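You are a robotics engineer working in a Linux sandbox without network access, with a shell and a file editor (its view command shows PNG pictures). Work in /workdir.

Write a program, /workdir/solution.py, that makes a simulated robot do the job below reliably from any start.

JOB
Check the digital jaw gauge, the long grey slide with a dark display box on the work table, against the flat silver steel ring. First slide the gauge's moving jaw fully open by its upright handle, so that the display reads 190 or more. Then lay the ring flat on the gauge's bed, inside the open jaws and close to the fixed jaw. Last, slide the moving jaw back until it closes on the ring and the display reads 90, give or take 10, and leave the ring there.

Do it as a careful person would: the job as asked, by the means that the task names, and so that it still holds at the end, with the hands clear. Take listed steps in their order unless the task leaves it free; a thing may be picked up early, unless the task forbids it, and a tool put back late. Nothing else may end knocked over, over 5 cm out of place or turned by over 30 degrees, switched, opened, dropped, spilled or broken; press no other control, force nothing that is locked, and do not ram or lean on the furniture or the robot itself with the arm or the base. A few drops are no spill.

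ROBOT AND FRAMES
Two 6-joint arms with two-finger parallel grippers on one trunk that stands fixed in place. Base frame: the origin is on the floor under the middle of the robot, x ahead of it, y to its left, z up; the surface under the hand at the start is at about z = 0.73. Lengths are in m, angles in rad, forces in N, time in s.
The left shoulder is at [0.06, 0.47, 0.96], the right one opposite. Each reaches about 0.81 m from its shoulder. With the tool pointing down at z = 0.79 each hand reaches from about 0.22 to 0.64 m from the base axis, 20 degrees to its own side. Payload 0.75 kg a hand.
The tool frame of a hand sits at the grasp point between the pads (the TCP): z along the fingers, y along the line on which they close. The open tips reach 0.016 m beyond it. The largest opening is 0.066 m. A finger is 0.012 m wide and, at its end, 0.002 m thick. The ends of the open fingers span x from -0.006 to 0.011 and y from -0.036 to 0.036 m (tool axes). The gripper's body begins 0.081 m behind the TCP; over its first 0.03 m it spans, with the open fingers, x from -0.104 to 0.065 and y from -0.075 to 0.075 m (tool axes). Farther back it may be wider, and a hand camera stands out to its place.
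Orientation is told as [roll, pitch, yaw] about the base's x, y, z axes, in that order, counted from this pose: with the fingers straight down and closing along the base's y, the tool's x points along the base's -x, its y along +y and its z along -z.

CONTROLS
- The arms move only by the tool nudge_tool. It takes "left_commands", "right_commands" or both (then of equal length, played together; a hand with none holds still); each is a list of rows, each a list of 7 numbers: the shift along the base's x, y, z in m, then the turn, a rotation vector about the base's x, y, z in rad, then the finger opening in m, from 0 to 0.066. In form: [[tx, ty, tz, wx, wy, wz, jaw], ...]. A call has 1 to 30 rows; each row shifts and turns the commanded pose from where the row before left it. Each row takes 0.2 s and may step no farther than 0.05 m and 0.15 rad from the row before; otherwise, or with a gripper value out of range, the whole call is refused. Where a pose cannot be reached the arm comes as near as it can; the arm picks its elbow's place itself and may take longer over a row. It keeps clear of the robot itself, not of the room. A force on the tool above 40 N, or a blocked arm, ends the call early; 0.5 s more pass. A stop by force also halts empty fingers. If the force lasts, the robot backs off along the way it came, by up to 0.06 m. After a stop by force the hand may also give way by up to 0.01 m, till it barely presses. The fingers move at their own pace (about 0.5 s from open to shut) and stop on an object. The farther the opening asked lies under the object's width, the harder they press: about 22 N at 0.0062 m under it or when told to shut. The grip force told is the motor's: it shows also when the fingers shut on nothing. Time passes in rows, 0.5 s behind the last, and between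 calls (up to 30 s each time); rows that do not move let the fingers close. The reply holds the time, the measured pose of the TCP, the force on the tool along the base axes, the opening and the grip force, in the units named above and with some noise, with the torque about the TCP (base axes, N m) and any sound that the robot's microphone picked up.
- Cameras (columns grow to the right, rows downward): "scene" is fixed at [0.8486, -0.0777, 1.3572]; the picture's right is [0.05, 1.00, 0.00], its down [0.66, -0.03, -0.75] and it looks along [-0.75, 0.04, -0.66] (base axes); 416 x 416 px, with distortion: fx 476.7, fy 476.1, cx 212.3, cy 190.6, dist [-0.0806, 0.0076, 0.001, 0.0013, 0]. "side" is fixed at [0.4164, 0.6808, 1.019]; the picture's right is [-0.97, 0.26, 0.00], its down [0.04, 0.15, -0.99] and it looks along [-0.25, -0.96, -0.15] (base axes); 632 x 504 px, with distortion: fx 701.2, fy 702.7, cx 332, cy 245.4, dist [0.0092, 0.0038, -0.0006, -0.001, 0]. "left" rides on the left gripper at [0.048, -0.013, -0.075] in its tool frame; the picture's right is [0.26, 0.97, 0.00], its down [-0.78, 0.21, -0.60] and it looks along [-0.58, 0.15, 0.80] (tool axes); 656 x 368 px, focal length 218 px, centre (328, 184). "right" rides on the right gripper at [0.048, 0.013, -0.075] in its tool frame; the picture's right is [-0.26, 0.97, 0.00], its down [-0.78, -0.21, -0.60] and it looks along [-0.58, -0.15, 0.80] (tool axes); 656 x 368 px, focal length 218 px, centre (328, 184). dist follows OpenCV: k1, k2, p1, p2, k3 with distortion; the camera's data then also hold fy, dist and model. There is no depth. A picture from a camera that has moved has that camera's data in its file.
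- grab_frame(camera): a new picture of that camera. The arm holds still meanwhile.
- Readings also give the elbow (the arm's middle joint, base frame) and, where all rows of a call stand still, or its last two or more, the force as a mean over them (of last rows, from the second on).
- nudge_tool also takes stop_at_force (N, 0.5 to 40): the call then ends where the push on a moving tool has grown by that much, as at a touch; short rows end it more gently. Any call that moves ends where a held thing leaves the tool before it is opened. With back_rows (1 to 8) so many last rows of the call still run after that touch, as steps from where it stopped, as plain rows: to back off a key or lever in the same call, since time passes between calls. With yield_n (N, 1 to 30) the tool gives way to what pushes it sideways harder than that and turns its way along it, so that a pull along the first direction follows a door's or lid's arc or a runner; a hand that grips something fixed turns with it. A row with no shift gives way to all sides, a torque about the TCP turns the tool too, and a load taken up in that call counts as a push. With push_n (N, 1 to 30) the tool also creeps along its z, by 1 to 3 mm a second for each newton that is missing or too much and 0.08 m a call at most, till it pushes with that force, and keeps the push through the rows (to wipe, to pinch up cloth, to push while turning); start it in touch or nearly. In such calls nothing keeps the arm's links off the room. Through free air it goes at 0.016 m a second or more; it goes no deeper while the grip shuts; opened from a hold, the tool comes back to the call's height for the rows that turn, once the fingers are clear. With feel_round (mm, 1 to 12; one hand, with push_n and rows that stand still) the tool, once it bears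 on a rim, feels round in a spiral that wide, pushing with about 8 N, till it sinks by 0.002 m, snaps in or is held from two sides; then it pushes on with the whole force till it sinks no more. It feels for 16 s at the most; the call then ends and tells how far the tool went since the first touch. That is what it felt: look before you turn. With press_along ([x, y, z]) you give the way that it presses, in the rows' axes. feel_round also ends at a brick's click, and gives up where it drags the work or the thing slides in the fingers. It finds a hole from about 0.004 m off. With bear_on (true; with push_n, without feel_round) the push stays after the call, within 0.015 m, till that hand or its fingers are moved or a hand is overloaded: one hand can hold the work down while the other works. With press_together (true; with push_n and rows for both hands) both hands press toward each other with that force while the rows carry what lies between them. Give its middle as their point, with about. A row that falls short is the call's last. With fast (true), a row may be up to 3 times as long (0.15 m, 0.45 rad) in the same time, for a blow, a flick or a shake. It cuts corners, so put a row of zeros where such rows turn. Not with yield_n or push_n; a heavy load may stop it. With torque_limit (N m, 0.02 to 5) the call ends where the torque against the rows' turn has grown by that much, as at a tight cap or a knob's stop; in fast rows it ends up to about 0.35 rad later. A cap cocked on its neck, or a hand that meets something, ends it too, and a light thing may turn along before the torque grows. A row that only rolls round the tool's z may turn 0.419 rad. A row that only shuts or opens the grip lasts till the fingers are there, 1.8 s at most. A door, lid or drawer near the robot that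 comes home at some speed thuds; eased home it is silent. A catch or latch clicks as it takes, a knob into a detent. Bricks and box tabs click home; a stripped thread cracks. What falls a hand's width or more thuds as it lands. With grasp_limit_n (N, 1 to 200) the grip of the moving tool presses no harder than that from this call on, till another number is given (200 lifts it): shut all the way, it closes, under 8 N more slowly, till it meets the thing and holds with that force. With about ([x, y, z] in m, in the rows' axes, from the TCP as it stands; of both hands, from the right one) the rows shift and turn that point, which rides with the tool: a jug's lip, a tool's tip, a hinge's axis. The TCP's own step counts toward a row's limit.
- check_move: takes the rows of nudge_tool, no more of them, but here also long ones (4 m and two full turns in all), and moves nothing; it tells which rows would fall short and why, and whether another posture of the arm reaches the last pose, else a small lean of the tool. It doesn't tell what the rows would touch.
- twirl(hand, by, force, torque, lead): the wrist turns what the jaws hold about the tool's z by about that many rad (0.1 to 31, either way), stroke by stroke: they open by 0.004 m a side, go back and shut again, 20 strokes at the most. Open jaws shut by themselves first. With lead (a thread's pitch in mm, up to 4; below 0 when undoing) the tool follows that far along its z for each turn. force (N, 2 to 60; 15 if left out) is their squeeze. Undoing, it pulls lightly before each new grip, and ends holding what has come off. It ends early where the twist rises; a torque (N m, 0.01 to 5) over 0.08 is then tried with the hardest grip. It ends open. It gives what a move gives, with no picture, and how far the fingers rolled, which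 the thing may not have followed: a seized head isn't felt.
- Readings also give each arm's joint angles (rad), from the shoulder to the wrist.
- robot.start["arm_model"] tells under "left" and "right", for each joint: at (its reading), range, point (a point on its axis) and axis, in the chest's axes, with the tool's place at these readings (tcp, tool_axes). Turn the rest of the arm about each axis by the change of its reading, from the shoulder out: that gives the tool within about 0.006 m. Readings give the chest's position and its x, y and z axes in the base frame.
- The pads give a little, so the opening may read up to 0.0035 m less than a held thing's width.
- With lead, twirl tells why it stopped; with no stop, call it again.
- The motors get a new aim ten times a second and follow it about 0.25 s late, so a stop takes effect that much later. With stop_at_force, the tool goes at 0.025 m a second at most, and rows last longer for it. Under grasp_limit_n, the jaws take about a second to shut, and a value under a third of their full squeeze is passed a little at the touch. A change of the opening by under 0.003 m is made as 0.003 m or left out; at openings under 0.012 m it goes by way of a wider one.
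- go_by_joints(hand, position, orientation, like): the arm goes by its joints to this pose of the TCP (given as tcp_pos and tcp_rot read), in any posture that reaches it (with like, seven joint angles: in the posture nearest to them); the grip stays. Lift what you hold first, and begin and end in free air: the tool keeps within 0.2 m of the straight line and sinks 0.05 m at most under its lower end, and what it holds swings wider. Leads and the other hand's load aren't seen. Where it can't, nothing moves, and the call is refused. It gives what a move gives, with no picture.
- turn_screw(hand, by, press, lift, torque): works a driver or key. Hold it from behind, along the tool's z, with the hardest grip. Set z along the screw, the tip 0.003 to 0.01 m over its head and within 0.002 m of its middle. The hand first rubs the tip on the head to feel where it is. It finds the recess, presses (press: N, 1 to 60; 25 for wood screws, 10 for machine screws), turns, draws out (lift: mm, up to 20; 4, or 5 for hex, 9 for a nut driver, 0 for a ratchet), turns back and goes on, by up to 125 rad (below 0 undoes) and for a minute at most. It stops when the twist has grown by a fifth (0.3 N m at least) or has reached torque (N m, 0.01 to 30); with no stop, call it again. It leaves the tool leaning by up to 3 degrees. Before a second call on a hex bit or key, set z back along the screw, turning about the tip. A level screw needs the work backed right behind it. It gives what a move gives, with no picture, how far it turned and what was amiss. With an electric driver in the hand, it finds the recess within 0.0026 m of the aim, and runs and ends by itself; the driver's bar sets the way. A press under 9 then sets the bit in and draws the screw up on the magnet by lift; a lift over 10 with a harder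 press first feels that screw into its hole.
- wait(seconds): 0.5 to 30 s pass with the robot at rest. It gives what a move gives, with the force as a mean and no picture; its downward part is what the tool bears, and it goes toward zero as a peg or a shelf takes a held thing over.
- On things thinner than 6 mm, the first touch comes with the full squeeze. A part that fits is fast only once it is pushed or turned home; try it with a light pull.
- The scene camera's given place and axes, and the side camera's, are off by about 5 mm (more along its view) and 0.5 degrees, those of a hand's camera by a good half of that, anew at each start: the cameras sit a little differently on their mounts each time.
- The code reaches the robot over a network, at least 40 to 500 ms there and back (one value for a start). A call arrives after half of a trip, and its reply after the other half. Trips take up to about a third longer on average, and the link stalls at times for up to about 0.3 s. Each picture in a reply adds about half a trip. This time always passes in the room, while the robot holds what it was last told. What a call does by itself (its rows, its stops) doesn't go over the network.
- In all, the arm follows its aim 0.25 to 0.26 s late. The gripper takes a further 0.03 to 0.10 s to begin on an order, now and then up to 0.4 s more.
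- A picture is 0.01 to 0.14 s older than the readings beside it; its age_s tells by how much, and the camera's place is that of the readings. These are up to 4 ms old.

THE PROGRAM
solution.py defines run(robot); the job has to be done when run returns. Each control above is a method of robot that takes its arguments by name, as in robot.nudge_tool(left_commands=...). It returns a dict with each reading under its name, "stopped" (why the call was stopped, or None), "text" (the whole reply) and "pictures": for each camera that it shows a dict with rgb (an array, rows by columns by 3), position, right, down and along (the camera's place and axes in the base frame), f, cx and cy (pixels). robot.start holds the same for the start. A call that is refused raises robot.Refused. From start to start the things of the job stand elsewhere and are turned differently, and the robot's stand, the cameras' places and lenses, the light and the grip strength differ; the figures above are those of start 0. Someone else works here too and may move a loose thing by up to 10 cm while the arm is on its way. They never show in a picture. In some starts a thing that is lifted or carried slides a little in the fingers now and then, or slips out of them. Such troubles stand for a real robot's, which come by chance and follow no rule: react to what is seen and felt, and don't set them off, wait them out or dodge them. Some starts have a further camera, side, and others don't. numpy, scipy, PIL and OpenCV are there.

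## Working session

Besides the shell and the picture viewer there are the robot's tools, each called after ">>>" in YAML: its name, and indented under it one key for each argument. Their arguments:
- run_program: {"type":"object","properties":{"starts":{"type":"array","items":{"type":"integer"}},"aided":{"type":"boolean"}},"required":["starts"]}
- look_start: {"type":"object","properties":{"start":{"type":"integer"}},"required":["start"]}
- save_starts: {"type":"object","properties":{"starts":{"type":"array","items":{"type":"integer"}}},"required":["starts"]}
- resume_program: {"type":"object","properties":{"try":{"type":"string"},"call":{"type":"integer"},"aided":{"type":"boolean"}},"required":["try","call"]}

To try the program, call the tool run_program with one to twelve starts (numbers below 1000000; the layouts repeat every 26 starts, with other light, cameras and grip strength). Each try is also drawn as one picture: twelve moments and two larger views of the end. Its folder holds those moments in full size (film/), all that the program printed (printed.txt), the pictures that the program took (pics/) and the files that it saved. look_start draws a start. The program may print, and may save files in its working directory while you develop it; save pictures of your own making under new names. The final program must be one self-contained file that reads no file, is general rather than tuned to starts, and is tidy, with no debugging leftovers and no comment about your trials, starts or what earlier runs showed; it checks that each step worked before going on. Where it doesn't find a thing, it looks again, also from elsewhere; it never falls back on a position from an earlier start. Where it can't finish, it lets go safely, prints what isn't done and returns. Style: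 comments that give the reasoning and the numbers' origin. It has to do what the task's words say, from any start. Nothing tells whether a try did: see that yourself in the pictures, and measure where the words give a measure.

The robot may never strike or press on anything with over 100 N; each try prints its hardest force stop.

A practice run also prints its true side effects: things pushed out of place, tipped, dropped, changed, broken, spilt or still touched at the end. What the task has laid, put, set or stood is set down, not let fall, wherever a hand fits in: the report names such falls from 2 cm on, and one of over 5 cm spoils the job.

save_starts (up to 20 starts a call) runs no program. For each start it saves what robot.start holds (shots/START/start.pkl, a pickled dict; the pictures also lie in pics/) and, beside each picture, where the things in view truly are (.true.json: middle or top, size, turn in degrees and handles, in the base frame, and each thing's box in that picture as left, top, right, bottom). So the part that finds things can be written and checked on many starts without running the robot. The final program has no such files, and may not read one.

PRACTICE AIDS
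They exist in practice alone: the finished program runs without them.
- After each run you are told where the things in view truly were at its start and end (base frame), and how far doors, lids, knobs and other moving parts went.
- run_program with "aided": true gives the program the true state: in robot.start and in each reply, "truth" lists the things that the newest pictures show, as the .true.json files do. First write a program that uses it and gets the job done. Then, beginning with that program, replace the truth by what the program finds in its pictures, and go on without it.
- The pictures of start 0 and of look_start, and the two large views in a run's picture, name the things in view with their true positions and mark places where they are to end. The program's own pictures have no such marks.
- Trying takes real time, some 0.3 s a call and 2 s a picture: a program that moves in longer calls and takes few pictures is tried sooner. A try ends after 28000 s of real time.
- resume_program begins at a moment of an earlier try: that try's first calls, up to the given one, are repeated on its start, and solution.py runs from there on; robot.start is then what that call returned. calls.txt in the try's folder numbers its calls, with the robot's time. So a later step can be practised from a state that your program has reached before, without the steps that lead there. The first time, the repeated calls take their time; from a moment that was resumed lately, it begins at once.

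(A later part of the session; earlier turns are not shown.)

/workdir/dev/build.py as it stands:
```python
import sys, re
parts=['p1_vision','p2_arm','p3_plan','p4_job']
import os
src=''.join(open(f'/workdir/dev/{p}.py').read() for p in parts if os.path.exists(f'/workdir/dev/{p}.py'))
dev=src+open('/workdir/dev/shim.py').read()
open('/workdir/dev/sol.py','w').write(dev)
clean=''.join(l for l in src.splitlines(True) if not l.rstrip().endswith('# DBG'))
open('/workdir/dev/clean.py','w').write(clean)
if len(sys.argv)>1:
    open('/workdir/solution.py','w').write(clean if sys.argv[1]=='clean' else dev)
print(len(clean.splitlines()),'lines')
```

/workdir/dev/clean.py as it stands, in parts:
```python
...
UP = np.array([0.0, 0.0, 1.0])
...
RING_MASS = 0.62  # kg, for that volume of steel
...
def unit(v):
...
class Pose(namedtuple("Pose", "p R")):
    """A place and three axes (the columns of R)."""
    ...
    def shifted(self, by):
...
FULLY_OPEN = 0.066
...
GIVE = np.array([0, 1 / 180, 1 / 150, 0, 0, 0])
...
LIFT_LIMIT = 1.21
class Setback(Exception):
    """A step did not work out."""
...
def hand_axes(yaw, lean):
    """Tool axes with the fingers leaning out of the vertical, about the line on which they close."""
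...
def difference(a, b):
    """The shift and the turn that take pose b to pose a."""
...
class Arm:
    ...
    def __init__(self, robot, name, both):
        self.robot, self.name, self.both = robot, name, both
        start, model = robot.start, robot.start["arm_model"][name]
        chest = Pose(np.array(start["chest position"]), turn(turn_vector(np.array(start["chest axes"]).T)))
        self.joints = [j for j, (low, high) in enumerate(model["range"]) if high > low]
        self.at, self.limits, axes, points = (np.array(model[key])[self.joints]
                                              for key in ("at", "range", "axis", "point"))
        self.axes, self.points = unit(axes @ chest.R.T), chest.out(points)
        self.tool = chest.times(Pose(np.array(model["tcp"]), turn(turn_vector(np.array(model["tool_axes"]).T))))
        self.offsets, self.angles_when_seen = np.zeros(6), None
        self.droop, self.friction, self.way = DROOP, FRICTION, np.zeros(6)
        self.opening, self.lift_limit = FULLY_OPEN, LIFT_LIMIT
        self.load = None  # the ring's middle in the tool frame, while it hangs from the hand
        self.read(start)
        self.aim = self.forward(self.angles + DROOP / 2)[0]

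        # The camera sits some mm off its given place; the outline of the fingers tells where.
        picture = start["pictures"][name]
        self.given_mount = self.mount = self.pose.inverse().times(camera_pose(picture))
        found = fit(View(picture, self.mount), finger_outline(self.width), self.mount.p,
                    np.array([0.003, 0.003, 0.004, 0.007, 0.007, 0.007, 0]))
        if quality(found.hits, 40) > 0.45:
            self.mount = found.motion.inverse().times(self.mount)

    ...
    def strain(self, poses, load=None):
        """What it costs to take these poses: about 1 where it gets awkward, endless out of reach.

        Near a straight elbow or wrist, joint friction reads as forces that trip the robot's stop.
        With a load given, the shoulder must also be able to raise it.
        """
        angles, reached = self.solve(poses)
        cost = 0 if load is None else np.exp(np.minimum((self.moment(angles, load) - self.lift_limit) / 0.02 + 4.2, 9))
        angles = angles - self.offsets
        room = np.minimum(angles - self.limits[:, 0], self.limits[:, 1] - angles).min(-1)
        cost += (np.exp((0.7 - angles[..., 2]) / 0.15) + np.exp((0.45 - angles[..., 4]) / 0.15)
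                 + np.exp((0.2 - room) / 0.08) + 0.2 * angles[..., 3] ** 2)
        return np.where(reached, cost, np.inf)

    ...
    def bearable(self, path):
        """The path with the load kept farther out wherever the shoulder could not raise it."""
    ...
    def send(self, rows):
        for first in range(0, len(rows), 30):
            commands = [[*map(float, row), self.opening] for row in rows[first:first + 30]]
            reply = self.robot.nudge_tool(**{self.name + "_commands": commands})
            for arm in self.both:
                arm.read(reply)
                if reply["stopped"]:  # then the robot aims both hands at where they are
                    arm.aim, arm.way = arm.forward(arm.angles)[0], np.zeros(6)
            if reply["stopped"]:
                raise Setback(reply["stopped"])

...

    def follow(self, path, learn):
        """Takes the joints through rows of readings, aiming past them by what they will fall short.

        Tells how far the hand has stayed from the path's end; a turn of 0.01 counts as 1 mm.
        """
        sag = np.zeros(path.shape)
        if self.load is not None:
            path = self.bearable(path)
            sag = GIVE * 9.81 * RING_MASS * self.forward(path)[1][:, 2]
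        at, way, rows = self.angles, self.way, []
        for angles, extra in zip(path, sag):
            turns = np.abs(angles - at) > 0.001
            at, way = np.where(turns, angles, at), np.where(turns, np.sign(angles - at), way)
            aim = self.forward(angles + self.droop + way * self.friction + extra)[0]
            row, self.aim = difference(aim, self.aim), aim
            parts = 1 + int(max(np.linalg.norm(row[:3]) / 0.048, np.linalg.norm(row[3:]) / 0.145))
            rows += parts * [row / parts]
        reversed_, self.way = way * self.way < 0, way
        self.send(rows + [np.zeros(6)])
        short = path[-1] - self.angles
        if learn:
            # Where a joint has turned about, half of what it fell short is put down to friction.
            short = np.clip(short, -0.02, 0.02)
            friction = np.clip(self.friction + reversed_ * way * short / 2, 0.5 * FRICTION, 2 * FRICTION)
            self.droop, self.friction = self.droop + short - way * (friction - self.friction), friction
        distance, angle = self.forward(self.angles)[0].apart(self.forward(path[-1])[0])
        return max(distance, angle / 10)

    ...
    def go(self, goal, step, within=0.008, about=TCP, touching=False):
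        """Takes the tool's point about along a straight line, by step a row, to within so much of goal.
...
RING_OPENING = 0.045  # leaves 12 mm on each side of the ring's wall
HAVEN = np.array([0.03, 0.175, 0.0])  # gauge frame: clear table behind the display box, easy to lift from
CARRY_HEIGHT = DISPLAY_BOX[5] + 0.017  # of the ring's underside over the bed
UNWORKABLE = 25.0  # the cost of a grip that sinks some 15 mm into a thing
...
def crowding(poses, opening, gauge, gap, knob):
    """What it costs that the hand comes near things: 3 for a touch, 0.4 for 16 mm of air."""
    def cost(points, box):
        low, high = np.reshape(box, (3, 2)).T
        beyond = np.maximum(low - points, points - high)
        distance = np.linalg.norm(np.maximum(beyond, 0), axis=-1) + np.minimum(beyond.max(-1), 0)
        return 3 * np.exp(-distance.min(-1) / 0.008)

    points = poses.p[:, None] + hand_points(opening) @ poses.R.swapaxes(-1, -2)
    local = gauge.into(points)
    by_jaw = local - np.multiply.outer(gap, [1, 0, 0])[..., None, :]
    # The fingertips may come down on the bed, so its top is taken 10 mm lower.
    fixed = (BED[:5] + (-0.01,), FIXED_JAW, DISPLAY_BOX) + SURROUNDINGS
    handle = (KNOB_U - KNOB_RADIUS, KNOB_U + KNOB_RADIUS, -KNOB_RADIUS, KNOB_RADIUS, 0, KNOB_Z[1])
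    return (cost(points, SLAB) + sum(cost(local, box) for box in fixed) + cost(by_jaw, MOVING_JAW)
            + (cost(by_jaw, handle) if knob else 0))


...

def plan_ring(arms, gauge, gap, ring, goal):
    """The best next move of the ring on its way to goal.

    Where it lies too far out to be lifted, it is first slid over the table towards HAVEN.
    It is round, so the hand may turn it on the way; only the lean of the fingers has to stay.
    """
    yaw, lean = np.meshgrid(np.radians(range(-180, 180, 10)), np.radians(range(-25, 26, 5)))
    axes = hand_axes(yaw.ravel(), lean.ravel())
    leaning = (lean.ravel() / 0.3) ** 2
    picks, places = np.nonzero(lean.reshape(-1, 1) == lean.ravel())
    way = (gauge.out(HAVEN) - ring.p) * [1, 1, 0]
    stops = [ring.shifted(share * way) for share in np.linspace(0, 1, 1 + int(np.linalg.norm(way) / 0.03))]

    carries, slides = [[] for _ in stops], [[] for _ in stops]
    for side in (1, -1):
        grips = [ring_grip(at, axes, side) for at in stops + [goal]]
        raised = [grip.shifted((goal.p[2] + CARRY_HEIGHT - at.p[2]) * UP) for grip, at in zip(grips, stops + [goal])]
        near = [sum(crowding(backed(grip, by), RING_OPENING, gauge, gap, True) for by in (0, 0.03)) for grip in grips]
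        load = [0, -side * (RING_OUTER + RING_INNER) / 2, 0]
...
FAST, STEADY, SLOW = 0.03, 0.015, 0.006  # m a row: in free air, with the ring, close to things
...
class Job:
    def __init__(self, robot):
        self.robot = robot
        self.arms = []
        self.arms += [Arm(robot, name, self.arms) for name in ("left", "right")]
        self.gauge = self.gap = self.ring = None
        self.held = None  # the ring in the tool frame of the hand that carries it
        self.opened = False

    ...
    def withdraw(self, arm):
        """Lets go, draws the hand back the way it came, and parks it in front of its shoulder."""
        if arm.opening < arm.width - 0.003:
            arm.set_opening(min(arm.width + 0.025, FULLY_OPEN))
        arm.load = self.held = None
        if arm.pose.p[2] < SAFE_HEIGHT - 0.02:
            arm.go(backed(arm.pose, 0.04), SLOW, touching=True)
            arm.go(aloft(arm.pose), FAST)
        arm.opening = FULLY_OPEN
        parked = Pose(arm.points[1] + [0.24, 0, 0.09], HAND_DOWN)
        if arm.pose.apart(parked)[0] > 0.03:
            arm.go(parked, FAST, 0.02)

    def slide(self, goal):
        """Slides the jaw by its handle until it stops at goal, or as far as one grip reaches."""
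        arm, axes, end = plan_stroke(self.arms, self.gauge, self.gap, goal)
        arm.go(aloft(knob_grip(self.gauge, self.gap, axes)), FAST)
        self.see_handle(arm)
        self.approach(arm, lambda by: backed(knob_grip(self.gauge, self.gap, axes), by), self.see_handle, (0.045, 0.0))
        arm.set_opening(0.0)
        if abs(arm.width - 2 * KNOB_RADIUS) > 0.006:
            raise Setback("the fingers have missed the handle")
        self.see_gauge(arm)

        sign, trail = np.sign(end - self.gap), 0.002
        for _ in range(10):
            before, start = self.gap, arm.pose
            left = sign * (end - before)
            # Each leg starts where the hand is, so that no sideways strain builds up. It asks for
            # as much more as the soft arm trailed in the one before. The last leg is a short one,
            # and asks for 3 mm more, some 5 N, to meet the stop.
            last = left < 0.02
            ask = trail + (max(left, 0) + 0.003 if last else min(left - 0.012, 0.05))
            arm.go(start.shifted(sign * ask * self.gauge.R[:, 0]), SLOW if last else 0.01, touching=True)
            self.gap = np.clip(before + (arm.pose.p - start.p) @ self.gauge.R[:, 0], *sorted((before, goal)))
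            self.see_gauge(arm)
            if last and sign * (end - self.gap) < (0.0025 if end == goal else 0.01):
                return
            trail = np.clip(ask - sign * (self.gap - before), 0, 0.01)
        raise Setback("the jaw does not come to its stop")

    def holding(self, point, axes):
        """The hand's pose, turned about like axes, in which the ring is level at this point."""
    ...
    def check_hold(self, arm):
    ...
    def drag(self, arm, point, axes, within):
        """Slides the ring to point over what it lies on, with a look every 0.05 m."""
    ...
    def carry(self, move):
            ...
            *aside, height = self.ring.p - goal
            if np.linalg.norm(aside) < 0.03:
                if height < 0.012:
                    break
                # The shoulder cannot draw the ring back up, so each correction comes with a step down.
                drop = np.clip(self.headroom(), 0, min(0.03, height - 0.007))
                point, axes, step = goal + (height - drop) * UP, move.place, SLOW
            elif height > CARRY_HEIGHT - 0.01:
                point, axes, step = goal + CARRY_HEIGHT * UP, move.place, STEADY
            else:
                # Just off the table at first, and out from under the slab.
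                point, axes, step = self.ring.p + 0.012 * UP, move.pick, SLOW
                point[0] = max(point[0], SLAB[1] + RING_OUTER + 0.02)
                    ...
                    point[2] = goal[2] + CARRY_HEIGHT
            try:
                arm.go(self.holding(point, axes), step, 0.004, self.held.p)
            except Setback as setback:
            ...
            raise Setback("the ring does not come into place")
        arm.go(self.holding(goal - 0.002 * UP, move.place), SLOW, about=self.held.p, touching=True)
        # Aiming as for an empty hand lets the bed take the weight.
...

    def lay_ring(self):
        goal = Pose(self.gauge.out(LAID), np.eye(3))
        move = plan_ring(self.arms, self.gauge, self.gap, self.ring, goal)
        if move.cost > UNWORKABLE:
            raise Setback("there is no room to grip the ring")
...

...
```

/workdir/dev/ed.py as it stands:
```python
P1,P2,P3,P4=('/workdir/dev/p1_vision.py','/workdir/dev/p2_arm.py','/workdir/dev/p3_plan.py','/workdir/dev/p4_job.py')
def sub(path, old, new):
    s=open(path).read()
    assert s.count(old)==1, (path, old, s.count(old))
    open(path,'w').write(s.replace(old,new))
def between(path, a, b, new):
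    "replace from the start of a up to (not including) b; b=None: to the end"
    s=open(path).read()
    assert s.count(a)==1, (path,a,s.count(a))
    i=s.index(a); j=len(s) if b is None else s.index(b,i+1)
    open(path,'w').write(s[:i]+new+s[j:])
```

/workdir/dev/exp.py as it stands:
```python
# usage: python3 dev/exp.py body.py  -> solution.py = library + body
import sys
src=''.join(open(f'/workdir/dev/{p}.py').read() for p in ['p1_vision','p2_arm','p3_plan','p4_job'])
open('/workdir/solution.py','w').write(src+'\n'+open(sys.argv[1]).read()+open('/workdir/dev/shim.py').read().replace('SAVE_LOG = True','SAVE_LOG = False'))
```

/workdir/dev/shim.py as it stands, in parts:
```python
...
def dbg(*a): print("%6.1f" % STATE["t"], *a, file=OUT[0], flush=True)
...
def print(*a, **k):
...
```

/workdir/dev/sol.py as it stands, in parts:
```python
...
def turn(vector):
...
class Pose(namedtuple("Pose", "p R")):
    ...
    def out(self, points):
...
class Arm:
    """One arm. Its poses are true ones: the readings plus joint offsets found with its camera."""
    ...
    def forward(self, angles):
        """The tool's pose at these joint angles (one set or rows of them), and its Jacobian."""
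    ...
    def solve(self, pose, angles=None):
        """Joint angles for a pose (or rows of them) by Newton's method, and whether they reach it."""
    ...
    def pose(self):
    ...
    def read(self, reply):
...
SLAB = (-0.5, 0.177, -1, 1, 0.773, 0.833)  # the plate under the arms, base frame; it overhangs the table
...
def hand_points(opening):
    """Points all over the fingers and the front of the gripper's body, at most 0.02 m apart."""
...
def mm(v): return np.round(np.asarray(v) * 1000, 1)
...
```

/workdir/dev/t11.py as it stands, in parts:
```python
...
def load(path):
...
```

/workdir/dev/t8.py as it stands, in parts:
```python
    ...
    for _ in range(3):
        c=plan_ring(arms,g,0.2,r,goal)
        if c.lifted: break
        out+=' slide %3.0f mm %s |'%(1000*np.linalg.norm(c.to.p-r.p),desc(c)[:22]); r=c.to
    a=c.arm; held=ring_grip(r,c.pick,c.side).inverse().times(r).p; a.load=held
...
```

```bash
cd /workdir; python3 - <<'E'
import pickle,glob,re,collections
L=pickle.load(open('runs/015_start19/log.pkl','rb'))
print(L[58][1]); print(L[58][2]['text']); print({k:v for k,v in L[58][2].items() if k not in('text','truth','pictures')})
C=collections.Counter()
for f in sorted(glob.glob('runs/01[45]*/log.pkl')):
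    for i,(n,kw,rep) in enumerate(pickle.load(open(f,'rb'))):
        for l in rep.get('text','').split('\n'):
            C[re.sub(r'[-\d.]+','N',l)[:150]]+=1
for k,v in C.items(): print(v,k)
E
```

```text
{'left_commands': [[0.002934841146351952, -0.0004637764355515106, -0.0044206912964358525, -0.006476698516604383, -0.0031728963620597413, 0.005506804746003832, 0.045], [0.0013430444738599112, 6.455010611275402e-05, -0.004845056835537154, -0.0015269996635719986, -0.0008028058433383133, 0.0008439374649861288, 0.045], [0.0013414611304432, 6.318395639981489e-05, -0.0048476633321836715, -0.001490761462540454, -0.0008034929897259268, 0.0008667777900836937, 0.045], [0.0013401107624866904, 6.200004705908535e-05, -0.004850356807250322, -0.0014534528155925321, -0.0008046947877457735, 0.0008898501318237319, 0.045], [0.0013390063770190586, 6.100213110316055e-05, -0.0048531309778439, -0.0014150719228452095, -0.000806489457234815, 0.00091314889773988, 0.045], [0.0013381618719312538, 6.019294093675964e-05, -0.004855978737385858, -0.0013756222975126237, -0.0008089608015412723, 0.0009366677253858132, 0.045], [0.001337592016775302, 5.957405424450446e-05, -0.00485889213530577, -0.0013351133787472378, -0.0008121981166319135, 0.0009603992838158578, 0.045], [0.0, 0.0, 0.0, 0.0, 0.0, 0.0, 0.045]]}
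time_s: 96.0
left_tcp_pos: [0.2617, 0.0469, 0.782]
left_tcp_rot: [-0.038, -0.384, -0.162]
left_wrist_force: [-2.6, 5.9, 5.3]
left_ft_torque: [0.42, 0.02, 0.22]
left_width: 0.0449
left_finger_force: 0.2
left_joint angles: [1.262, 0.572, 0.0, 1.789, -0.557, 0.641, 1.518]
left_elbow: [0.125, 0.2678, 1.1802]
left hand out of reach, approached as far as the arm can: row 3 (row 3: the arm would meet the robot's body; short by 0.005 m and 0.0 rad)
right_tcp_pos: [0.2964, -0.4671, 1.0641]
right_tcp_rot: [0.005, -0.035, -0.047]
right_wrist_force: [1.4, 0.2, -1.0]
right_ft_torque: [-0.01, 0.0, -0.04]
right_width: 0.0659
right_finger_force: 0.2
right_joint angles: [0.009, -0.428, 0.0, 1.979, 0.003, 1.557, 0.056]
right_elbow: [-0.0101, -0.471, 1.2579]
left joints allow a turn about the tool's z of: [0.0, -0.873]
chest position: [-0.0, -0.0001, 0.9601]
chest axes: [[1.0, 0.0, 0.0], [0.0, 1.0, 0.0], [0.0, 0.0, 1.0]]
{'stopped': None, 'time_s': 96.0, 'left_tcp_pos': [0.2617, 0.0469, 0.782], 'left_tcp_rot': [-0.038, -0.384, -0.162], 'left_wrist_force': [-2.6, 5.9, 5.3], 'left_ft_torque': [0.42, 0.02, 0.22], 'left_width': 0.0449, 'left_finger_force': 0.2, 'left_joint angles': [1.262, 0.572, 0.0, 1.789, -0.557, 0.641, 1.518], 'left_elbow': [0.125, 0.2678, 1.1802], 'left hand out of reach, approached as far as the arm can': "row 3 (row 3: the arm would meet the robot's body; short by 0.005 m and 0.0 rad)", 'right_tcp_pos': [0.2964, -0.4671, 1.0641], 'right_tcp_rot': [0.005, -0.035, -0.047], 'right_wrist_force': [1.4, 0.2, -1.0], 'right_ft_torque': [-0.01, 0.0, -0.04], 'right_width': 0.0659, 'right_finger_force': 0.2, 'right_joint angles': [0.009, -0.428, 0.0, 1.979, 0.003, 1.557, 0.056], 'right_elbow': [-0.0101, -0.471, 1.2579], "left joints allow a turn about the tool's z of": [0.0, -0.873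], 'chest position': [-0.0, -0.0001, 0.9601], 'chest axes': [[1.0, 0.0, 0.0], [0.0, 1.0, 0.0], [0.0, 0.0, 1.0]]}
443 time_s: N
443 left_tcp_pos: [N, N, N]
443 left_tcp_rot: [N, N, N]
443 left_wrist_force: [N, N, N]
443 left_ft_torque: [N, N, N]
443 left_width: N
443 left_finger_force: N
443 left_joint angles: [N, N, N, N, N, N, N]
443 left_elbow: [N, N, N]
443 right_tcp_pos: [N, N, N]
443 right_tcp_rot: [N, N, N]
443 right_wrist_force: [N, N, N]
443 right_ft_torque: [N, N, N]
443 right_width: N
443 right_finger_force: N
443 right_joint angles: [N, N, N, N, N, N, N]
443 right_elbow: [N, N, N]
443 chest position: [N, N, N]
443 chest axes: [[N, N, N], [N, N, N], [N, N, N]]
242 left joints allow a turn about the tool's z of: [N, N]
195 right joints allow a turn about the tool's z of: [N, N]
232 taken
46 left_mean force: [N, N, N]
46 right_mean force: [N, N, N]
1 left hand out of reach, approached as far as the arm can: row N (row N: the arm would meet the robot's body; short by N m and N rad)
30 stops so far: N, the hardest at N N
1 stopped in row N (left hand): the force on the tool passed its limit at N N (the readings are from after the stop); the commanded pose is now the meas
1 stopped in row N (right hand): the force on the tool passed its limit at N N (the readings are from after the stop); the commanded pose is now the mea
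```

```bash
cd /workdir; cat > dev/e2.py <<'E'
def run(robot):
    job=Job(robot); a=job.arms[1]; res=[]
    for z in (0.745,):
      for lean in (-20,0,10,20):
        for yaw in range(-180,180,30):
            R=hand_axes(np.radians(yaw),np.radians(lean))
            Ps=[a.aim,Pose(np.array([0.38,-0.15,0.95]),R),Pose(np.array([0.38,-0.15,z]),R)]+[Pose(np.array([0.33-0.006*k,-0.15,z]),R) for k in range(27)]
            rows=[[*map(float,difference(q,p)),0.045] for p,q in zip(Ps,Ps[1:])]
            try: t=robot.robot_check(right_commands=rows) if 0 else robot.check_move(right_commands=rows)['text']
            except Exception as e: t=str(e)
            res.append((z,lean,yaw,t))
    pickle.dump(res,open('res.pkl','wb')); print(res[20])
E
python3 dev/exp.py dev/e2.py
```

```text
(no output)
```

>>> run_program:
  starts: [0]
  aided: true

```text
start 0: the program ran to its end; ended at 5 s after 48 calls; force stops 0; side effects: none; picture: runs/016_start0/film.png
truly, at the start (base frame, m): sliding gauge jaw middle [0.449, -0.098, 0.782], slid to 0.19 (shut 0.0, open 0.2); ring gauge middle [0.234, 0.041, 0.739], turned -1.0 degrees; jaw gauge bed top [0.441, -0.067, 0.752], turned 103.0 degrees; aluminium blank middle [0.294, -0.268, 0.801], turned 90.0 degrees; nylon blank middle [0.317, -0.363, 0.801], turned 90.0 degrees; blank tray middle [0.364, -0.352, 0.745], turned 103.0 degrees; aluminium blank middle [0.339, -0.459, 0.801], turned 90.0 degrees; steel v-block middle [0.607, -0.336, 0.758], turned 107.0 degrees; digital kitchen scale middle [0.325, 0.296, 0.739], turned 103.0 degrees; brass slug middle [0.616, -0.067, 0.75], turned 90.0 degrees; stepped pin middle [0.529, 0.303, 0.792], turned 90.0 degrees; aluminium blank middle [0.611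, 0.086, 0.793], turned 90.0 degrees; digital kitchen scale tare button middle [0.396, 0.369, 0.749], slid to -0.0 (shut 0.0, open 0.002); steel slug middle [0.702, -0.17, 0.755], turned 90.0 degrees; stepped pin middle [0.62, 0.222, 0.792], turned 90.0 degrees; chip brush middle [0.128, 0.394, 0.738], turned -177.0 degrees
truly, at the end (base frame, m): sliding gauge jaw middle [0.449, -0.098, 0.782], slid to 0.19 (shut 0.0, open 0.2); ring gauge middle [0.234, 0.041, 0.739], turned -1.0 degrees; jaw gauge bed top [0.441, -0.067, 0.752], turned 103.0 degrees; aluminium blank middle [0.294, -0.268, 0.801], turned 90.0 degrees; nylon blank middle [0.317, -0.363, 0.801], turned 90.0 degrees; blank tray middle [0.364, -0.352, 0.745], turned 103.0 degrees; aluminium blank middle [0.339, -0.459, 0.801], turned 90.0 degrees; steel v-block middle [0.607, -0.336, 0.758], turned 107.0 degrees; digital kitchen scale middle [0.325, 0.296, 0.739], turned 103.0 degrees; brass slug middle [0.616, -0.067, 0.75], turned 90.0 degrees; stepped pin middle [0.529, 0.303, 0.792], turned 90.0 degrees; aluminium blank middle [0.611, 0.086, 0.793], turned 90.0 degrees; digital kitchen scale tare button middle [0.396, 0.369, 0.749], slid to -0.0 (shut 0.0, open 0.002); steel slug middle [0.702, -0.17, 0.755], turned 90.0 degrees; stepped pin middle [0.62, 0.222, 0.792], turned 90.0 degrees; chip brush middle [0.128, 0.394, 0.738], turned -177.0 degrees
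truly, parts that move: sliding gauge jaw slides from 0 (shut) to 200 (open) mm: 190 at the start, 190 to 190 on the way, 190 at the end; digital kitchen scale tare button slides from 0 (shut) to 2 (open) mm: -0 at the start, -0 to -0 on the way, -0 at the end
(0.745, 0, 60, "right hand would fall short: row 17, 18, 19, 20, 21, 22, 23, 24, 25, 26, 27, 28, 29 (row 17: the arm would meet the robot's body; short by 0.004 m and 0.0 rad; no clear posture reaches the last pose from here)")
```

```bash
cd /workdir; export OMP_NUM_THREADS=1; cat > dev/t17.py <<'E'
import sys,re; sys.path.insert(0,'/workdir/dev')
from sol import *
res=pickle.load(open('runs/016_start0/res.pkl','rb'))
def dist(points,box):
    low, high = np.reshape(box, (3, 2)).T
    beyond = np.maximum(low - points, points - high)
    return (np.linalg.norm(np.maximum(beyond, 0), axis=-1) + np.minimum(beyond.max(-1), 0))
for z,lean,yaw,t in res:
    m=re.search(r'\(row (\d+): ([^;]*); short by ([\d.]+)',t)
    if not m: print(lean,yaw,t[:100]); continue
    k=int(m[1])-3
    if k<0: print(lean,yaw,t[-200:]); continue
    x=0.33-0.006*k+float(m[3]); P=Pose(np.array([x,-0.15,z]),hand_axes(np.radians(yaw),np.radians(lean)))
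    H=hand_points(0.045); d=dist(P.out(H),SLAB)
    print(lean,yaw,'x %.3f'%x,'d %.0f'%(1000*d.min()),mm(H[d.argmin()]),m[2][-20:])
E
python3 dev/t17.py
```

```text
-20 -180 x 0.326 d 24 [-104.  -75.  -81.] eet the robot's body
-20 -150  13, 14, 15, 16, 17, 18, 19, 20, 21, 22, 23, 24, 25, 26, 27, 28, 29 (row 1: joint 6 at its end (1 is at the shoulder); short by 0.012 m and 0.349 rad; no clear posture reaches the last pose from here)
-20 -120 x 0.270 d -19 [-85.2 -75.  -81. ] eet the robot's body
-20 -90 x 0.254 d 2 [  8.7 -75.  -81. ] eet the robot's body
-20 -60 x 0.238 d -2 [ 27.4 -75.  -81. ] eet the robot's body
-20 -30 x 0.217 d 4 [ 46.2 -75.  -81. ] eet the robot's body
-20 0 x 0.207 d 10 [ 65. -75. -81.] eet the robot's body
-20 30 x 0.216 d 3 [ 27.4  75.  -81. ] eet the robot's body
-20 60 x 0.237 d -2 [ 27.4  75.  -81. ] eet the robot's body
-20 90 x 0.253 d 1 [  8.7  75.  -81. ] eet the robot's body
-20 120 x 0.268 d -19 [-66.4  75.  -81. ] eet the robot's body
-20 150 x 0.313 d -10 [-104.   75.  -81.] eet the robot's body
0 -180 x 0.216 d -7 [-104.  -75.  -81.] eet the robot's body
0 -150  13, 14, 15, 16, 17, 18, 19, 20, 21, 22, 23, 24, 25, 26, 27, 28, 29 (row 1: joint 6 at its end (1 is at the shoulder); short by 0.013 m and 0.314 rad; no clear posture reaches the last pose from here)
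0 -120 x 0.266 d -7 [-104.  -75.  -81.]  is at the shoulder)
0 -90 x 0.254 d 2 [-28.9 -75.  -81. ] eet the robot's body
0 -60 x 0.251 d -7 [ 46.2 -75.  -81. ] eet the robot's body
0 -30 x 0.232 d -7 [ 46.2 -75.  -81. ] eet the robot's body
0 0 x 0.243 d 1 [ 65. -75. -81.] eet the robot's body
0 30 x 0.240 d -7 [ 65.   37.5 -81. ] eet the robot's body
0 60 x 0.250 d -7 [ 65.   56.3 -81. ] eet the robot's body
0 90 x 0.253 d 1 [-28.9  75.  -81. ] eet the robot's body
0 120 x 0.251 d -7 [-104.    37.5  -81. ] eet the robot's body
0 150 x 0.230 d -7 [-104.   -56.2  -81. ] eet the robot's body
10 -180 x 0.195 d -1 [-30.   30.5 -62. ] eet the robot's body
10 -150  13, 14, 15, 16, 17, 18, 19, 20, 21, 22, 23, 24, 25, 26, 27, 28, 29 (row 1: joint 6 at its end (1 is at the shoulder); short by 0.012 m and 0.314 rad; no clear posture reaches the last pose from here)
10 -120 x 0.279 d 7 [-85.2 -75.  -81. ]  is at the shoulder)
10 -90 x 0.254 d 2 [ 65. -75. -81.] eet the robot's body
10 -60 x 0.258 d -20 [ 65. -75. -81.] eet the robot's body
10 -30 x 0.242 d -20 [ 65. -75. -81.] eet the robot's body
10 0 x 0.255 d -0 [ 65. -75. -81.] eet the robot's body
10 30 x 0.253 d -20 [ 65.   56.3 -81. ] eet the robot's body
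10 60 x 0.257 d -20 [ 65.  75. -81.] eet the robot's body
10 90 x 0.253 d 1 [ 65.  75. -81.] eet the robot's body
10 120 x 0.243 d -3 [-28.9  75.  -81. ] eet the robot's body
10 150 x 0.222 d -3 [-28.9  75.  -81. ] eet the robot's body
20 -180 x 0.185 d 1 [-30.  -47.5 -62. ] eet the robot's body
20 -150  13, 14, 15, 16, 17, 18, 19, 20, 21, 22, 23, 24, 25, 26, 27, 28, 29 (row 1: joint 6 at its end (1 is at the shoulder); short by 0.012 m and 0.297 rad; no clear posture reaches the last pose from here)
20 -120 x 0.284 d 23 [-85.2 -75.  -81. ]  is at the shoulder)
20 -90 x 0.254 d 2 [  8.7 -75.  -81. ] eet the robot's body
20 -60 x 0.266 d -20 [ 65. -75. -81.] eet the robot's body
20 -30 x 0.257 d -26 [ 65. -75. -81.] eet the robot's body
20 0 x 0.266 d 0 [ 65. -75. -81.] eet the robot's body
20 30 x 0.263 d -26 [ 65.  75. -81.] eet the robot's body
20 60 x 0.265 d -21 [ 65.  75. -81.] eet the robot's body
20 90 x 0.253 d 1 [  8.7  75.  -81. ] eet the robot's body
20 120 x 0.237 d -2 [-28.9  75.  -81. ] eet the robot's body
20 150 x 0.213 d -1 [-28.9  75.  -81. ] eet the robot's body
```

```bash
cd /workdir; export OMP_NUM_THREADS=1; cat > dev/t14.py <<'E'
import sys,re; sys.path.insert(0,'/workdir/dev')
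from sol import *
L=pickle.load(open(f'runs/{sys.argv[1]}/log.pkl','rb'))
class R: pass
rb=R(); rb.start=L[0][2]
arms={n:Arm(rb,n,[]) for n in('left','right')}
aim={n:a.aim for n,a in arms.items()}; qa0={n:a.angles for n,a in arms.items()}
I=lambda v:mm(v).round().astype(int)
for i,(n,kw,rep) in enumerate(L[1:],1):
    if n=='nudge_tool':
        h='left' if 'left_commands' in kw else 'right'; a=arms[h]; m0=a.angles
        rows=kw[h+'_commands']; m=re.search(r'as the arm can: row (\d+)',rep['text'])
        if m: rows=rows[:int(m[1])-1]
        for r in rows: aim[h]=Pose(aim[h].p+r[:3],turn(r[3:6])@aim[h].R)
        for b in arms.values(): b.read(rep)
        qa=a.solve(aim[h],a.angles)[0]; rd=np.array(rep[h+'_joint angles'])[a.joints]
        if int(sys.argv[2])<=i<=int(sys.argv[3]): print(i,h[0],a.pose.p.round(3),'q',a.angles[[1,2,4]].round(2),'rd-q',I(rd-a.angles)[[1,2,4]],'daim',I(qa-qa0[h])[[1,2,4]],'dq',I(a.angles-m0)[[1,2,4]],'lag',I(qa-a.angles),'cart',I(difference(aim[h],a.pose))[:3],'F',np.round(rep[h+'_wrist_force']).astype(int),'w%.0f'%(1000*a.width),'STOP' if rep['stopped'] else '', 'SHORT' if m else '')
        qa0[h]=qa
        if rep['stopped']:
            for k,b in arms.items(): aim[k]=b.forward(b.angles)[0]; qa0[k]=b.angles
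E
python3 dev/t14.py 015_start19 63 123 | sed -e 's/  */ /g' | cut -c1-200
```

```text
63 l [0.271 0.049 0.75 ] q [0.66 1.77 0.59] rd-q [ 0 -1 1] daim [ 31 -29 24] dq [ 28 -18 13] lag [ 0 15 -16 -3 4 6] cart [ 2 -3 -3] F [-6 14 6] w45 
64 l [0.272 0.049 0.75 ] q [0.66 1.77 0.6 ] rd-q [ 0 -1 2] daim [0 0 0] dq [ 1 -2 3] lag [ 0 14 -14 -3 1 6] cart [ 1 -3 -3] F [-5 12 7] w21 
66 l [0.269 0.047 0.76 ] q [0.64 1.76 0.64] rd-q [0 0 0] daim [-76 -20 45] dq [-16 -10 40] lag [ 2 -45 -25 1 6 2] cart [ 5 -17 28] F [ 2 -1 -18] w21 
67 l [0.272 0.048 0.762] q [0.63 1.76 0.63] rd-q [-1 2 0] daim [-10 14 -15] dq [-8 0 -2] lag [ 0 -47 -11 -9 -6 15] cart [ 5 -14 26] F [ 2 -11 -16] w21 
69 l [0.282 0.042 0.85 ] q [0.48 1.69 0.84] rd-q [ 1 -1 0] daim [-161 -74 219] dq [-156 -66 209] lag [ 4 -53 -19 -6 4 13] cart [ 3 -11 31] F [ 1 -2 -16] w21 
70 l [0.278 0.043 0.856] q [0.45 1.71 0.84] rd-q [ 0 -1 1] daim [-20 28 -15] dq [-23 14 -3] lag [ 0 -50 -6 2 -8 1] cart [ 2 -8 25] F [ 4 -15 -13] w21 
71 l [0.277 0.05 0.848] q [0.45 1.73 0.83] rd-q [0 0 1] daim [ 46 24 -13] dq [ 0 25 -15] lag [ 1 -4 -6 -4 -5 9] cart [ 1 -4 4] F [ 0 -4 0] w21 
73 l [ 0.502 -0.006 0.845] q [1.07 0.59 1.2 ] rd-q [-1 -1 0] daim [ 606 -1154 385] dq [ 612 -1138 376] lag [ 2 -11 -22 -7 4 13] cart [ 3 -4 15] F [-22 28 -5] w21 
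74 l [ 0.497 -0.011 0.849] q [1.07 0.57 1.22] rd-q [ 0 -4 2] daim [ 3 -24 24] dq [ 3 -22 20] lag [ 5 -11 -24 -8 8 10] cart [ 1 -5 16] F [-22 29 -6] w21 
76 l [ 0.496 -0.007 0.819] q [1.08 0.64 1.15] rd-q [0 2 0] daim [ -6 90 -86] dq [ 13 69 -71] lag [ 1 -30 -2 -6 -8 11] cart [ 4 -5 21] F [ 8 -12 -3] w21 
77 l [ 0.5 -0.012 0.836] q [1.08 0.6 1.17] rd-q [ 1 0 -1] daim [ 4 -54 25] dq [ -6 -43 18] lag [ 2 -20 -14 -9 -1 16] cart [ 3 -4 18] F [-20 26 -6] w21 
78 l [ 0.499 -0.01 0.83 ] q [1.08 0.61 1.17] rd-q [-1 2 -2] daim [ -2 30 -15] dq [ 5 11 -3] lag [ 6 -27 5 -8 -14 17] cart [ 1 -6 17] F [ 6 -6 -2] w21 
80 l [ 0.499 -0.011 0.825] q [1.08 0.62 1.14] rd-q [-2 0 0] daim [ 0 7 -16] dq [ 0 13 -21] lag [ 1 -28 -2 -1 -9 4] cart [ 3 -5 20] F [ 7 -10 -2] w21 
82 l [ 0.5 -0.014 0.823] q [1.08 0.63 1.11] rd-q [ 2 -2 2] daim [ 0 7 -27] dq [ -2 14 -32] lag [ 2 -26 -8 -1 -4 3] cart [ 3 -5 21] F [ 11 -16 -2] w21 
84 l [ 0.498 -0.012 0.821] q [1.08 0.64 1.12] rd-q [ 1 -3 3] daim [ 1 -2 29] dq [-1 4 10] lag [ -1 -24 -14 -3 15 -7] cart [ 3 -2 20] F [-1 0 -4] w21 
86 l [ 0.501 -0.006 0.829] q [1.08 0.61 1.17] rd-q [ 0 1 -1] daim [ 4 -26 34] dq [ 0 -32 51] lag [ 3 -21 -8 -15 -2 13] cart [ 4 -3 18] F [ 6 -9 -2] w21 
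87 l [ 0.496 -0.005 0.812] q [1.08 0.66 1.13] rd-q [ 2 -3 1] daim [ -2 35 -34] dq [ 4 51 -39] lag [ 5 -28 -23 -8 4 14] cart [ 4 -8 26] F [ 13 -15 -4] w21 
88 l [ 0.499 -0.009 0.832] q [1.08 0.6 1.17] rd-q [ 0 -3 2] daim [ 3 -42 29] dq [ -5 -54 36] lag [ 3 -19 -11 -5 -4 14] cart [ 3 -5 17] F [-10 12 -4] w21 
89 l [ 0.496 -0.004 0.813] q [1.08 0.65 1.15] rd-q [ 1 -3 3] daim [ -4 45 -24] dq [ 4 48 -24] lag [ 4 -27 -14 -13 -4 16] cart [ 5 -6 23] F [ 11 -15 -4] w21 
91 l [ 0.49 -0.001 0.777] q [1.09 0.76 1.03] rd-q [ 0 -1 0] daim [ -5 113 -125] dq [ 9 107 -121] lag [ 0 -40 -9 -7 -8 13] cart [ 7 -8 30] F [ 15 -19 -8] w21 
92 l [ 0.494 -0.006 0.787] q [1.09 0.73 1.04] rd-q [-1 0 0] daim [ 2 -33 12] dq [ -2 -31 10] lag [ -2 -37 -11 -2 -6 8] cart [ 7 -7 28] F [-10 12 -6] w21 
93 l [ 0.496 -0.004 0.787] q [1.09 0.73 1.03] rd-q [ 1 -2 0] daim [-1 23 -8] dq [-1 4 -2] lag [ 1 -37 8 -13 -12 13] cart [ 5 -4 22] F [ 8 -12 -4] w21 
94 l [0.493 0.001 0.776] q [1.09 0.76 1.02] rd-q [ 0 0 -2] daim [ 0 12 -4] dq [ 3 30 -14] lag [ 7 -41 -9 -11 -2 17] cart [ 4 -9 30] F [ 19 -23 -8] w21 
96 l [ 0.498 -0.003 0.791] q [1.09 0.72 1.05] rd-q [0 1 0] daim [ 22 -62 33] dq [ -5 -41 27] lag [ 2 -13 -29 -3 5 8] cart [ 5 -7 19] F [-19 22 -4] w21 
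97 l [0.496 0.001 0.782] q [1.1 0.73 1.05] rd-q [ 0 -1 1] daim [16 22 -2] dq [10 7 4] lag [ 2 -7 -15 -11 -1 9] cart [ 4 -4 10] F [-1 1 0] w21 
99 l [0.496 0.001 0.782] q [1.1 0.73 1.05] rd-q [ 2 -3 2] daim [0 0 0] dq [ 0 2 -4] lag [ 2 -7 -17 -10 3 10] cart [ 4 -4 10] F [-4 3 1] w46 
100 l [0.486 0.002 0.834] q [0.96 0.82 1.07] rd-q [1 0 1] daim [-172 110 24] dq [-135 94 22] lag [ 5 -44 0 -7 4 15] cart [ 1 -5 28] F [ 19 -22 -6] w46 
101 l [0.464 0.004 0.953] q [0.78 0.77 1.27] rd-q [-1 2 -2] daim [-194 -24 183] dq [-182 -48 205] lag [ 7 -56 24 -9 -17 15] cart [-3 -1 27] F [ 1 0 -8] w46 
102 l [0.463 0.003 0.958] q [0.76 0.79 1.26] rd-q [ 1 -2 1] daim [-21 29 -25] dq [-17 18 -17] lag [ 3 -60 35 -7 -25 14] cart [-2 1 26] F [ 20 -26 3] w46 
103 l [0.463 0.004 0.96 ] q [0.74 0.82 1.23] rd-q [0 0 0] daim [-14 22 -20] dq [-20 32 -27] lag [ -2 -54 24 0 -19 8] cart [ 0 2 25] F [ 9 -14 -2] w46 
104 l [0.463 0.009 0.943] q [0.74 0.87 1.2 ] rd-q [ 0 -2 0] daim [ 47 38 -26] dq [ 1 50 -33] lag [ 4 -8 12 -8 -13 12] cart [-1 -1 2] F [ 5 -8 5] w46 
105 l [0.275 0.477 1.032] q [-0.55 2.17 1.42] rd-q [ 0 -2 1] daim [-1301 1305 222] dq [-1290 1298 218] lag [ 10 -19 19 -5 -8 11] cart [-4 -1 -2] F [12 -2 1] w66 
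106 l [0.274 0.474 1.019] q [-0.52 2.2 1.4 ] rd-q [0 0 0] daim [ 49 25 -22] dq [ 28 25 -14] lag [ 12 1 19 -4 -16 9] cart [-1 -2 -6] F [-1 1 7] w66 
108 l [0.388 0.14 0.919] q [0.26 1.77 0.83] rd-q [-1 -1 0] daim [ 776 -449 -565] dq [ 774 -425 -572] lag [ 4 3 -5 -6 -9 6] cart [ 1 -4 1] F [-7 10 1] w66 
109 l [0.396 0.145 0.92 ] q [0.27 1.75 0.85] rd-q [1 0 2] daim [ 14 -19 31] dq [ 12 -21 24] lag [ 3 5 -4 -17 -2 22] cart [ 2 -1 0] F [-9 11 -1] w66 
111 l [0.435 0.123 0.877] q [0.45 1.63 0.78] rd-q [0 0 0] daim [ 178 -117 -89] dq [ 180 -124 -76] lag [ 5 3 3 -14 -15 21] cart [ 0 -3 -1] F [-10 11 2] w66 
113 l [0.444 0.121 0.834] q [0.54 1.63 0.68] rd-q [0 0 0] daim [100 -8 -92] dq [ 96 0 -98] lag [ -2 7 -6 -10 -9 9] cart [ 3 -1 -1] F [-9 9 2] w66 
114 l [0.45 0.122 0.834] q [0.55 1.61 0.69] rd-q [1 0 2] daim [ 10 -20 17] dq [ 7 -15 6] lag [ 1 10 -11 -11 2 15] cart [ 3 -1 -1] F [-11 11 2] w66 
115 l [0.45 0.122 0.834] q [0.56 1.61 0.7 ] rd-q [ 1 -2 1] daim [ 3 -6 7] dq [ 4 -8 10] lag [ 6 8 -10 -14 -1 22] cart [ 1 -4 -1] F [-8 9 2] w66 
117 l [0.45 0.122 0.834] q [0.56 1.6 0.7 ] rd-q [0 1 0] daim [0 0 0] dq [ 1 -2 3] lag [ 5 7 -8 -12 -4 21] cart [ 1 -3 -1] F [-1 1 5] w27 
119 l [0.463 0.067 0.834] q [0.7 1.33 0.83] rd-q [0 0 0] daim [ 148 -271 133] dq [ 146 -270 131] lag [-1 10 -8 -8 -2 14] cart [ 2 0 -3] F [-14 15 5] w27 
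121 l [0.473 0.022 0.835] q [0.85 1.06 0.96] rd-q [ 1 -1 1] daim [ 147 -272 126] dq [ 144 -273 128] lag [-2 13 -6 -9 -4 16] cart [ 3 1 -5] F [-14 16 8] w27 
123 l [0.475 0.015 0.834] q [0.89 0.98 1.01] rd-q [ 0 -3 2] daim [ 54 -100 42] dq [ 43 -81 54] lag [ 4 24 -25 -7 -17 14] cart [ 3 -7 -5] F [ 10 -16 6] w27 STOP 
```

```bash
cd /workdir; export OMP_NUM_THREADS=1; cat > /tmp/e.py <<'E'
import sys; sys.path.insert(0,'/workdir/dev')
from ed import *
# arm
sub(P2,'''        self.opening, self.lift_limit = FULLY_OPEN, LIFT_LIMIT
''','''        self.opening, self.lift_limit, self.stopped_at = FULLY_OPEN, LIFT_LIMIT, []
''')
sub(P2,'''        With a load given, the shoulder must also be able to raise it.
''','''        With a load given, the shoulder must also be able to raise it.
        Postures like one in which the arm has been stopped are shunned.
''')
sub(P2,'''        return np.where(reached, cost, np.inf)''','''        cost += sum(3 * np.exp(-((angles - at) ** 2).sum(-1) / 0.4 ** 2) for at in self.stopped_at)
        return np.where(reached, cost, np.inf)''')
sub(P2,'''            if reply["stopped"]:
                raise Setback(reply["stopped"])
''','''            if "out of reach" in reply["text"]:  # the rows from there on were left out
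                self.aim = self.forward(self.angles + self.lag(self.angles, self.way))[0]
            if reply["stopped"] or "out of reach" in reply["text"]:
                self.stopped_at.append(self.angles)
                raise Setback(reply["stopped"] or f"the {self.name} arm has fallen short")
''')
between(P2,'    def follow(self','        reversed_, self.way','''    def lag(self, angles, way):
        """By how much the joints stay short of their aim, having last turned this way."""
        weight = 0 if self.load is None else 9.81 * RING_MASS
        return self.droop + way * self.friction + GIVE * weight * self.forward(angles)[1][2]

    def follow(self, path, learn):
        """Takes the joints through rows of readings, aiming past them by their lag.

        Tells how far the hand has stayed from the path's end; a turn of 0.01 counts as 1 mm.
        """
        if self.load is not None:
            path = self.bearable(path)
        at, way, rows = self.angles, self.way, []
        for angles in path:
            turns = np.abs(angles - at) > 0.001
            at, way = np.where(turns, angles, at), np.where(turns, np.sign(angles - at), way)
            aim = self.forward(angles + self.lag(angles, way))[0]
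            row, self.aim = difference(aim, self.aim), aim
            parts = 1 + int(max(np.linalg.norm(row[:3]) / 0.048, np.linalg.norm(row[3:]) / 0.145))
            rows += parts * [row / parts]
''')
sub(P2,'''            short = np.clip(short, -0.02, 0.02)
''','''            # Under load the joints come to rest less evenly, so less is learnt from one move.
            short = np.clip(short, -0.02, 0.02) * (1 if self.load is None else 0.4)
''')
# plan
sub(P3,"cost(points, SLAB) +","4 * cost(points, SLAB) +")
sub(P3,'''    return (4 * cost(points, SLAB)''','''    # The robot refuses to go near its own plate, so that counts fourfold.
    return (4 * cost(points, SLAB)''')
sub(P3,'''HAVEN = np.array([0.03, 0.175, 0.0])  # gauge frame: clear table behind the display box, easy to lift from
''','''# Gauge frame: clear table behind the display box and beside the open jaw, each near one shoulder.
HAVENS = np.array([[0.03, 0.175, 0.0], [0.24, 0.135, 0.0]])
''')
sub(P3,'0.017  # of the ring','0.02  # of the ring')
sub(P3,'def plan_ring(arms, gauge, gap, ring, goal):','def plan_ring(arms, gauge, gap, ring, goal, haven):')
sub(P3,'towards HAVEN.','towards haven.')
sub(P3,'gauge.out(HAVEN)','gauge.out(haven)')
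# job
sub(P4,'''        move = plan_ring(self.arms, self.gauge, self.gap, self.ring, goal)
''','''        move = min((plan_ring(self.arms, self.gauge, self.gap, self.ring, goal, haven) for haven in HAVENS),
                   key=lambda move: move.cost)
''')
sub(P4,'''        if arm.opening < arm.width - 0.003:
''','''        if arm.load is not None:
            self.set_down(arm)
        if arm.opening < arm.width - 0.003:
''')
sub(P4,'        arm.load = self.held = None\n','        self.held = None\n')
sub(P4,'''            self.held = None
            raise Setback("the ring is not in''','''            arm.load = self.held = None
            raise Setback("the ring is not in''')
sub(P4,'np.clip(ask - sign * (self.gap - before), 0, 0.01)','np.clip(ask - sign * (self.gap - before), -0.005, 0.01)')
sub(P4,'''                point, axes, step = goal + CARRY_HEIGHT * UP, move.place, STEADY
''','''                # Stop 12 mm short: farther out it can always go.
                inwards = unit((arm.points[0] - goal) * [1, 1, 0])
                point, axes, step = goal + CARRY_HEIGHT * UP + 0.012 * inwards, move.place, STEADY
''')
sub(P4,'arm.go(self.holding(point, axes), step, 0.004, self.held.p)','arm.go(self.holding(point, axes), step, 0.012, self.held.p)')
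between(P4,'        arm.go(self.holding(goal - 0.002','    def lay_ring','''        self.set_down(arm)
        self.check_hold(arm)
        self.drag(arm, goal, move.place, 0.007)

    def set_down(self, arm):
        """Lowers the ring until the hand sinks no more. Aiming as for an empty hand passes its weight on."""
        arm.load = None
        for _ in range(15):
            before = arm.pose
            arm.go(before.shifted(-0.005 * UP), SLOW / 2, touching=True)
            dbg("set down", mm(arm.pose.p - before.p))  # DBG
            if arm.pose.p[2] > before.p[2] - 0.002:
                break

''')
sub('/workdir/dev/t8.py','c=plan_ring(arms,g,0.2,r,goal)','c=min((plan_ring(arms,g,0.2,r,goal,h) for h in HAVENS),key=lambda m:m.cost)')
sub('/workdir/dev/t8.py',"out+=' slide %3.0f mm %s |'%(1000*np.linalg.norm(c.to.p-r.p),","out+=' slide %+4.0f mm %s |'%(1000*np.linalg.norm(c.to.p-r.p)*np.sign((c.to.p-r.p)@A[:,0]),")
E
python3 /tmp/e.py; python3 dev/build.py dev; (python3 dev/t8.py 0 > /tmp/a0 &  python3 dev/t8.py 1 > /tmp/a1; wait); cat /tmp/a0 /tmp/a1 | sort -n
```

```text
1115 lines
 0 carry 12.4 l -1 lean -25 yaw -100 ->  -50 M 1.06 1.45 dev [0. 0. 0.] q3 [1.8 0.8 0.9] t 6.7
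 1 carry 2.2 r -1 lean  -5 yaw   10 ->   10 M 1.01 1.29 dev [0. 0. 0.] q3 [1.7 1.1 1.1] t 7.5
 2 slide  -36 mm r -1 lean  -5 yaw   -0 | carry 3.1 r -1 lean -10 yaw   10 ->   10 M 1.06 1.32 dev [0. 0. 0.] q3 [1.7 1.  1.1] t 13.9
 3 carry 3.5 r -1 lean  -5 yaw   -0 ->   20 M 1.01 1.33 dev [0. 0. 0.] q3 [1.7 0.9 1. ] t 7.7
 4 carry 2.4 r -1 lean  -5 yaw   -0 ->   10 M 1.05 1.29 dev [0. 0. 0.] q3 [1.6 1.1 1.1] t 7.5
 5 carry 5.0 l +1 lean -20 yaw -180 -> -130 M 0.70 0.91 dev [0. 0. 0.] q3 [2.2 1.9 1.9] t 7.3
 6 carry 6.1 l -1 lean -10 yaw   -0 ->   -0 M 1.11 1.39 dev [0. 0. 0.] q3 [1.6 0.8 0.9] t 6.4
 7 slide -105 mm r -1 lean   0 yaw  -10 | carry 4.7 r -1 lean -15 yaw   10 ->   20 M 1.05 1.37 dev [0. 0. 0.] q3 [1.7 0.9 1. ] t 15.9
 8 carry 6.5 l -1 lean -10 yaw  -70 ->  -10 M 1.11 1.39 dev [0. 0. 0.] q3 [1.6 0.8 0.9] t 6.8
 9 slide  -61 mm r +1 lean  -5 yaw  -10 | carry 5.6 r -1 lean -10 yaw   90 ->   30 M 1.08 1.38 dev [0. 0. 0.] q3 [1.7 0.8 0.9] t 15.9
10 slide  -72 mm r +1 lean   0 yaw   90 | carry 4.9 r -1 lean -15 yaw   -0 ->   20 M 1.05 1.37 dev [0. 0. 0.] q3 [1.7 0.9 1. ] t 15.6
11 slide  -39 mm r -1 lean  -5 yaw   -0 | carry 4.8 r -1 lean -15 yaw   10 ->   20 M 1.06 1.37 dev [0. 0. 0.] q3 [1.7 0.9 1. ] t 15.4
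12 slide -119 mm r -1 lean  -5 yaw   10 | carry 4.6 r -1 lean -15 yaw   -0 ->   20 M 1.04 1.37 dev [0. 0. 0.] q3 [1.7 0.9 1. ] t 14.8
13 slide -103 mm r -1 lean -20 yaw -180 | carry 3.0 r -1 lean  -5 yaw   -0 ->   20 M 1.02 1.33 dev [0. 0. 0.] q3 [1.7 0.9 1. ] t 16.7
14 carry 2.9 r +1 lean  -5 yaw   90 ->  100 M 1.01 1.30 dev [0. 0. 0.] q3 [1.7 1.  1. ] t 8.1
15 carry 2.3 r -1 lean  -5 yaw   -0 ->   10 M 0.98 1.29 dev [0. 0. 0.] q3 [1.8 1.1 1.1] t 8.2
16 slide -135 mm r -1 lean   0 yaw   90 | carry 4.6 r -1 lean -15 yaw   -0 ->   20 M 1.04 1.37 dev [0. 0. 0.] q3 [1.7 0.9 1. ] t 14.8
17 slide  +70 mm l -1 lean   0 yaw  -90 | carry 6.3 l -1 lean -10 yaw  -90 ->  -10 M 1.06 1.39 dev [0. 0. 0.] q3 [1.7 0.8 0.9] t 13.2
18 carry 4.7 r -1 lean -15 yaw   -0 ->   20 M 1.05 1.37 dev [0. 0. 0.] q3 [1.7 0.9 1. ] t 7.8
19 slide  -31 mm l -1 lean  -5 yaw   -0 | carry 8.7 l -1 lean -20 yaw   -0 ->  -10 M 1.15 1.44 dev [0. 0. 0.] q3 [1.6 0.8 0.8] t 15.5
20 carry 10.6 r -1 lean -20 yaw  120 ->   20 M 1.12 1.43 dev [0. 0. 0.] q3 [1.6 0.7 0.8] t 8.6
21 slide  -95 mm r -1 lean  -5 yaw   -0 | carry 4.8 r -1 lean -15 yaw   10 ->   20 M 1.06 1.37 dev [0. 0. 0.] q3 [1.7 0.9 1. ] t 15.9
22 slide -127 mm r -1 lean   5 yaw   -0 | carry 3.5 r -1 lean  -5 yaw   -0 ->   20 M 1.00 1.33 dev [0. 0. 0.] q3 [1.7 0.9 1. ] t 14.9
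23 slide -101 mm r -1 lean   0 yaw   -0 | carry 3.5 r -1 lean  -5 yaw   -0 ->   20 M 1.00 1.33 dev [0. 0. 0.] q3 [1.7 0.9 1. ] t 14.0
24 slide -161 mm r +1 lean   0 yaw   10 | carry 3.8 r -1 lean  -5 yaw   -0 ->   20 M 1.07 1.33 dev [0. 0. 0.] q3 [1.6 0.9 1. ] t 14.2
25 carry 2.9 r -1 lean   0 yaw   -0 ->   10 M 0.95 1.28 dev [0. 0. 0.] q3 [1.8 1.  1.1] t 8.0
```

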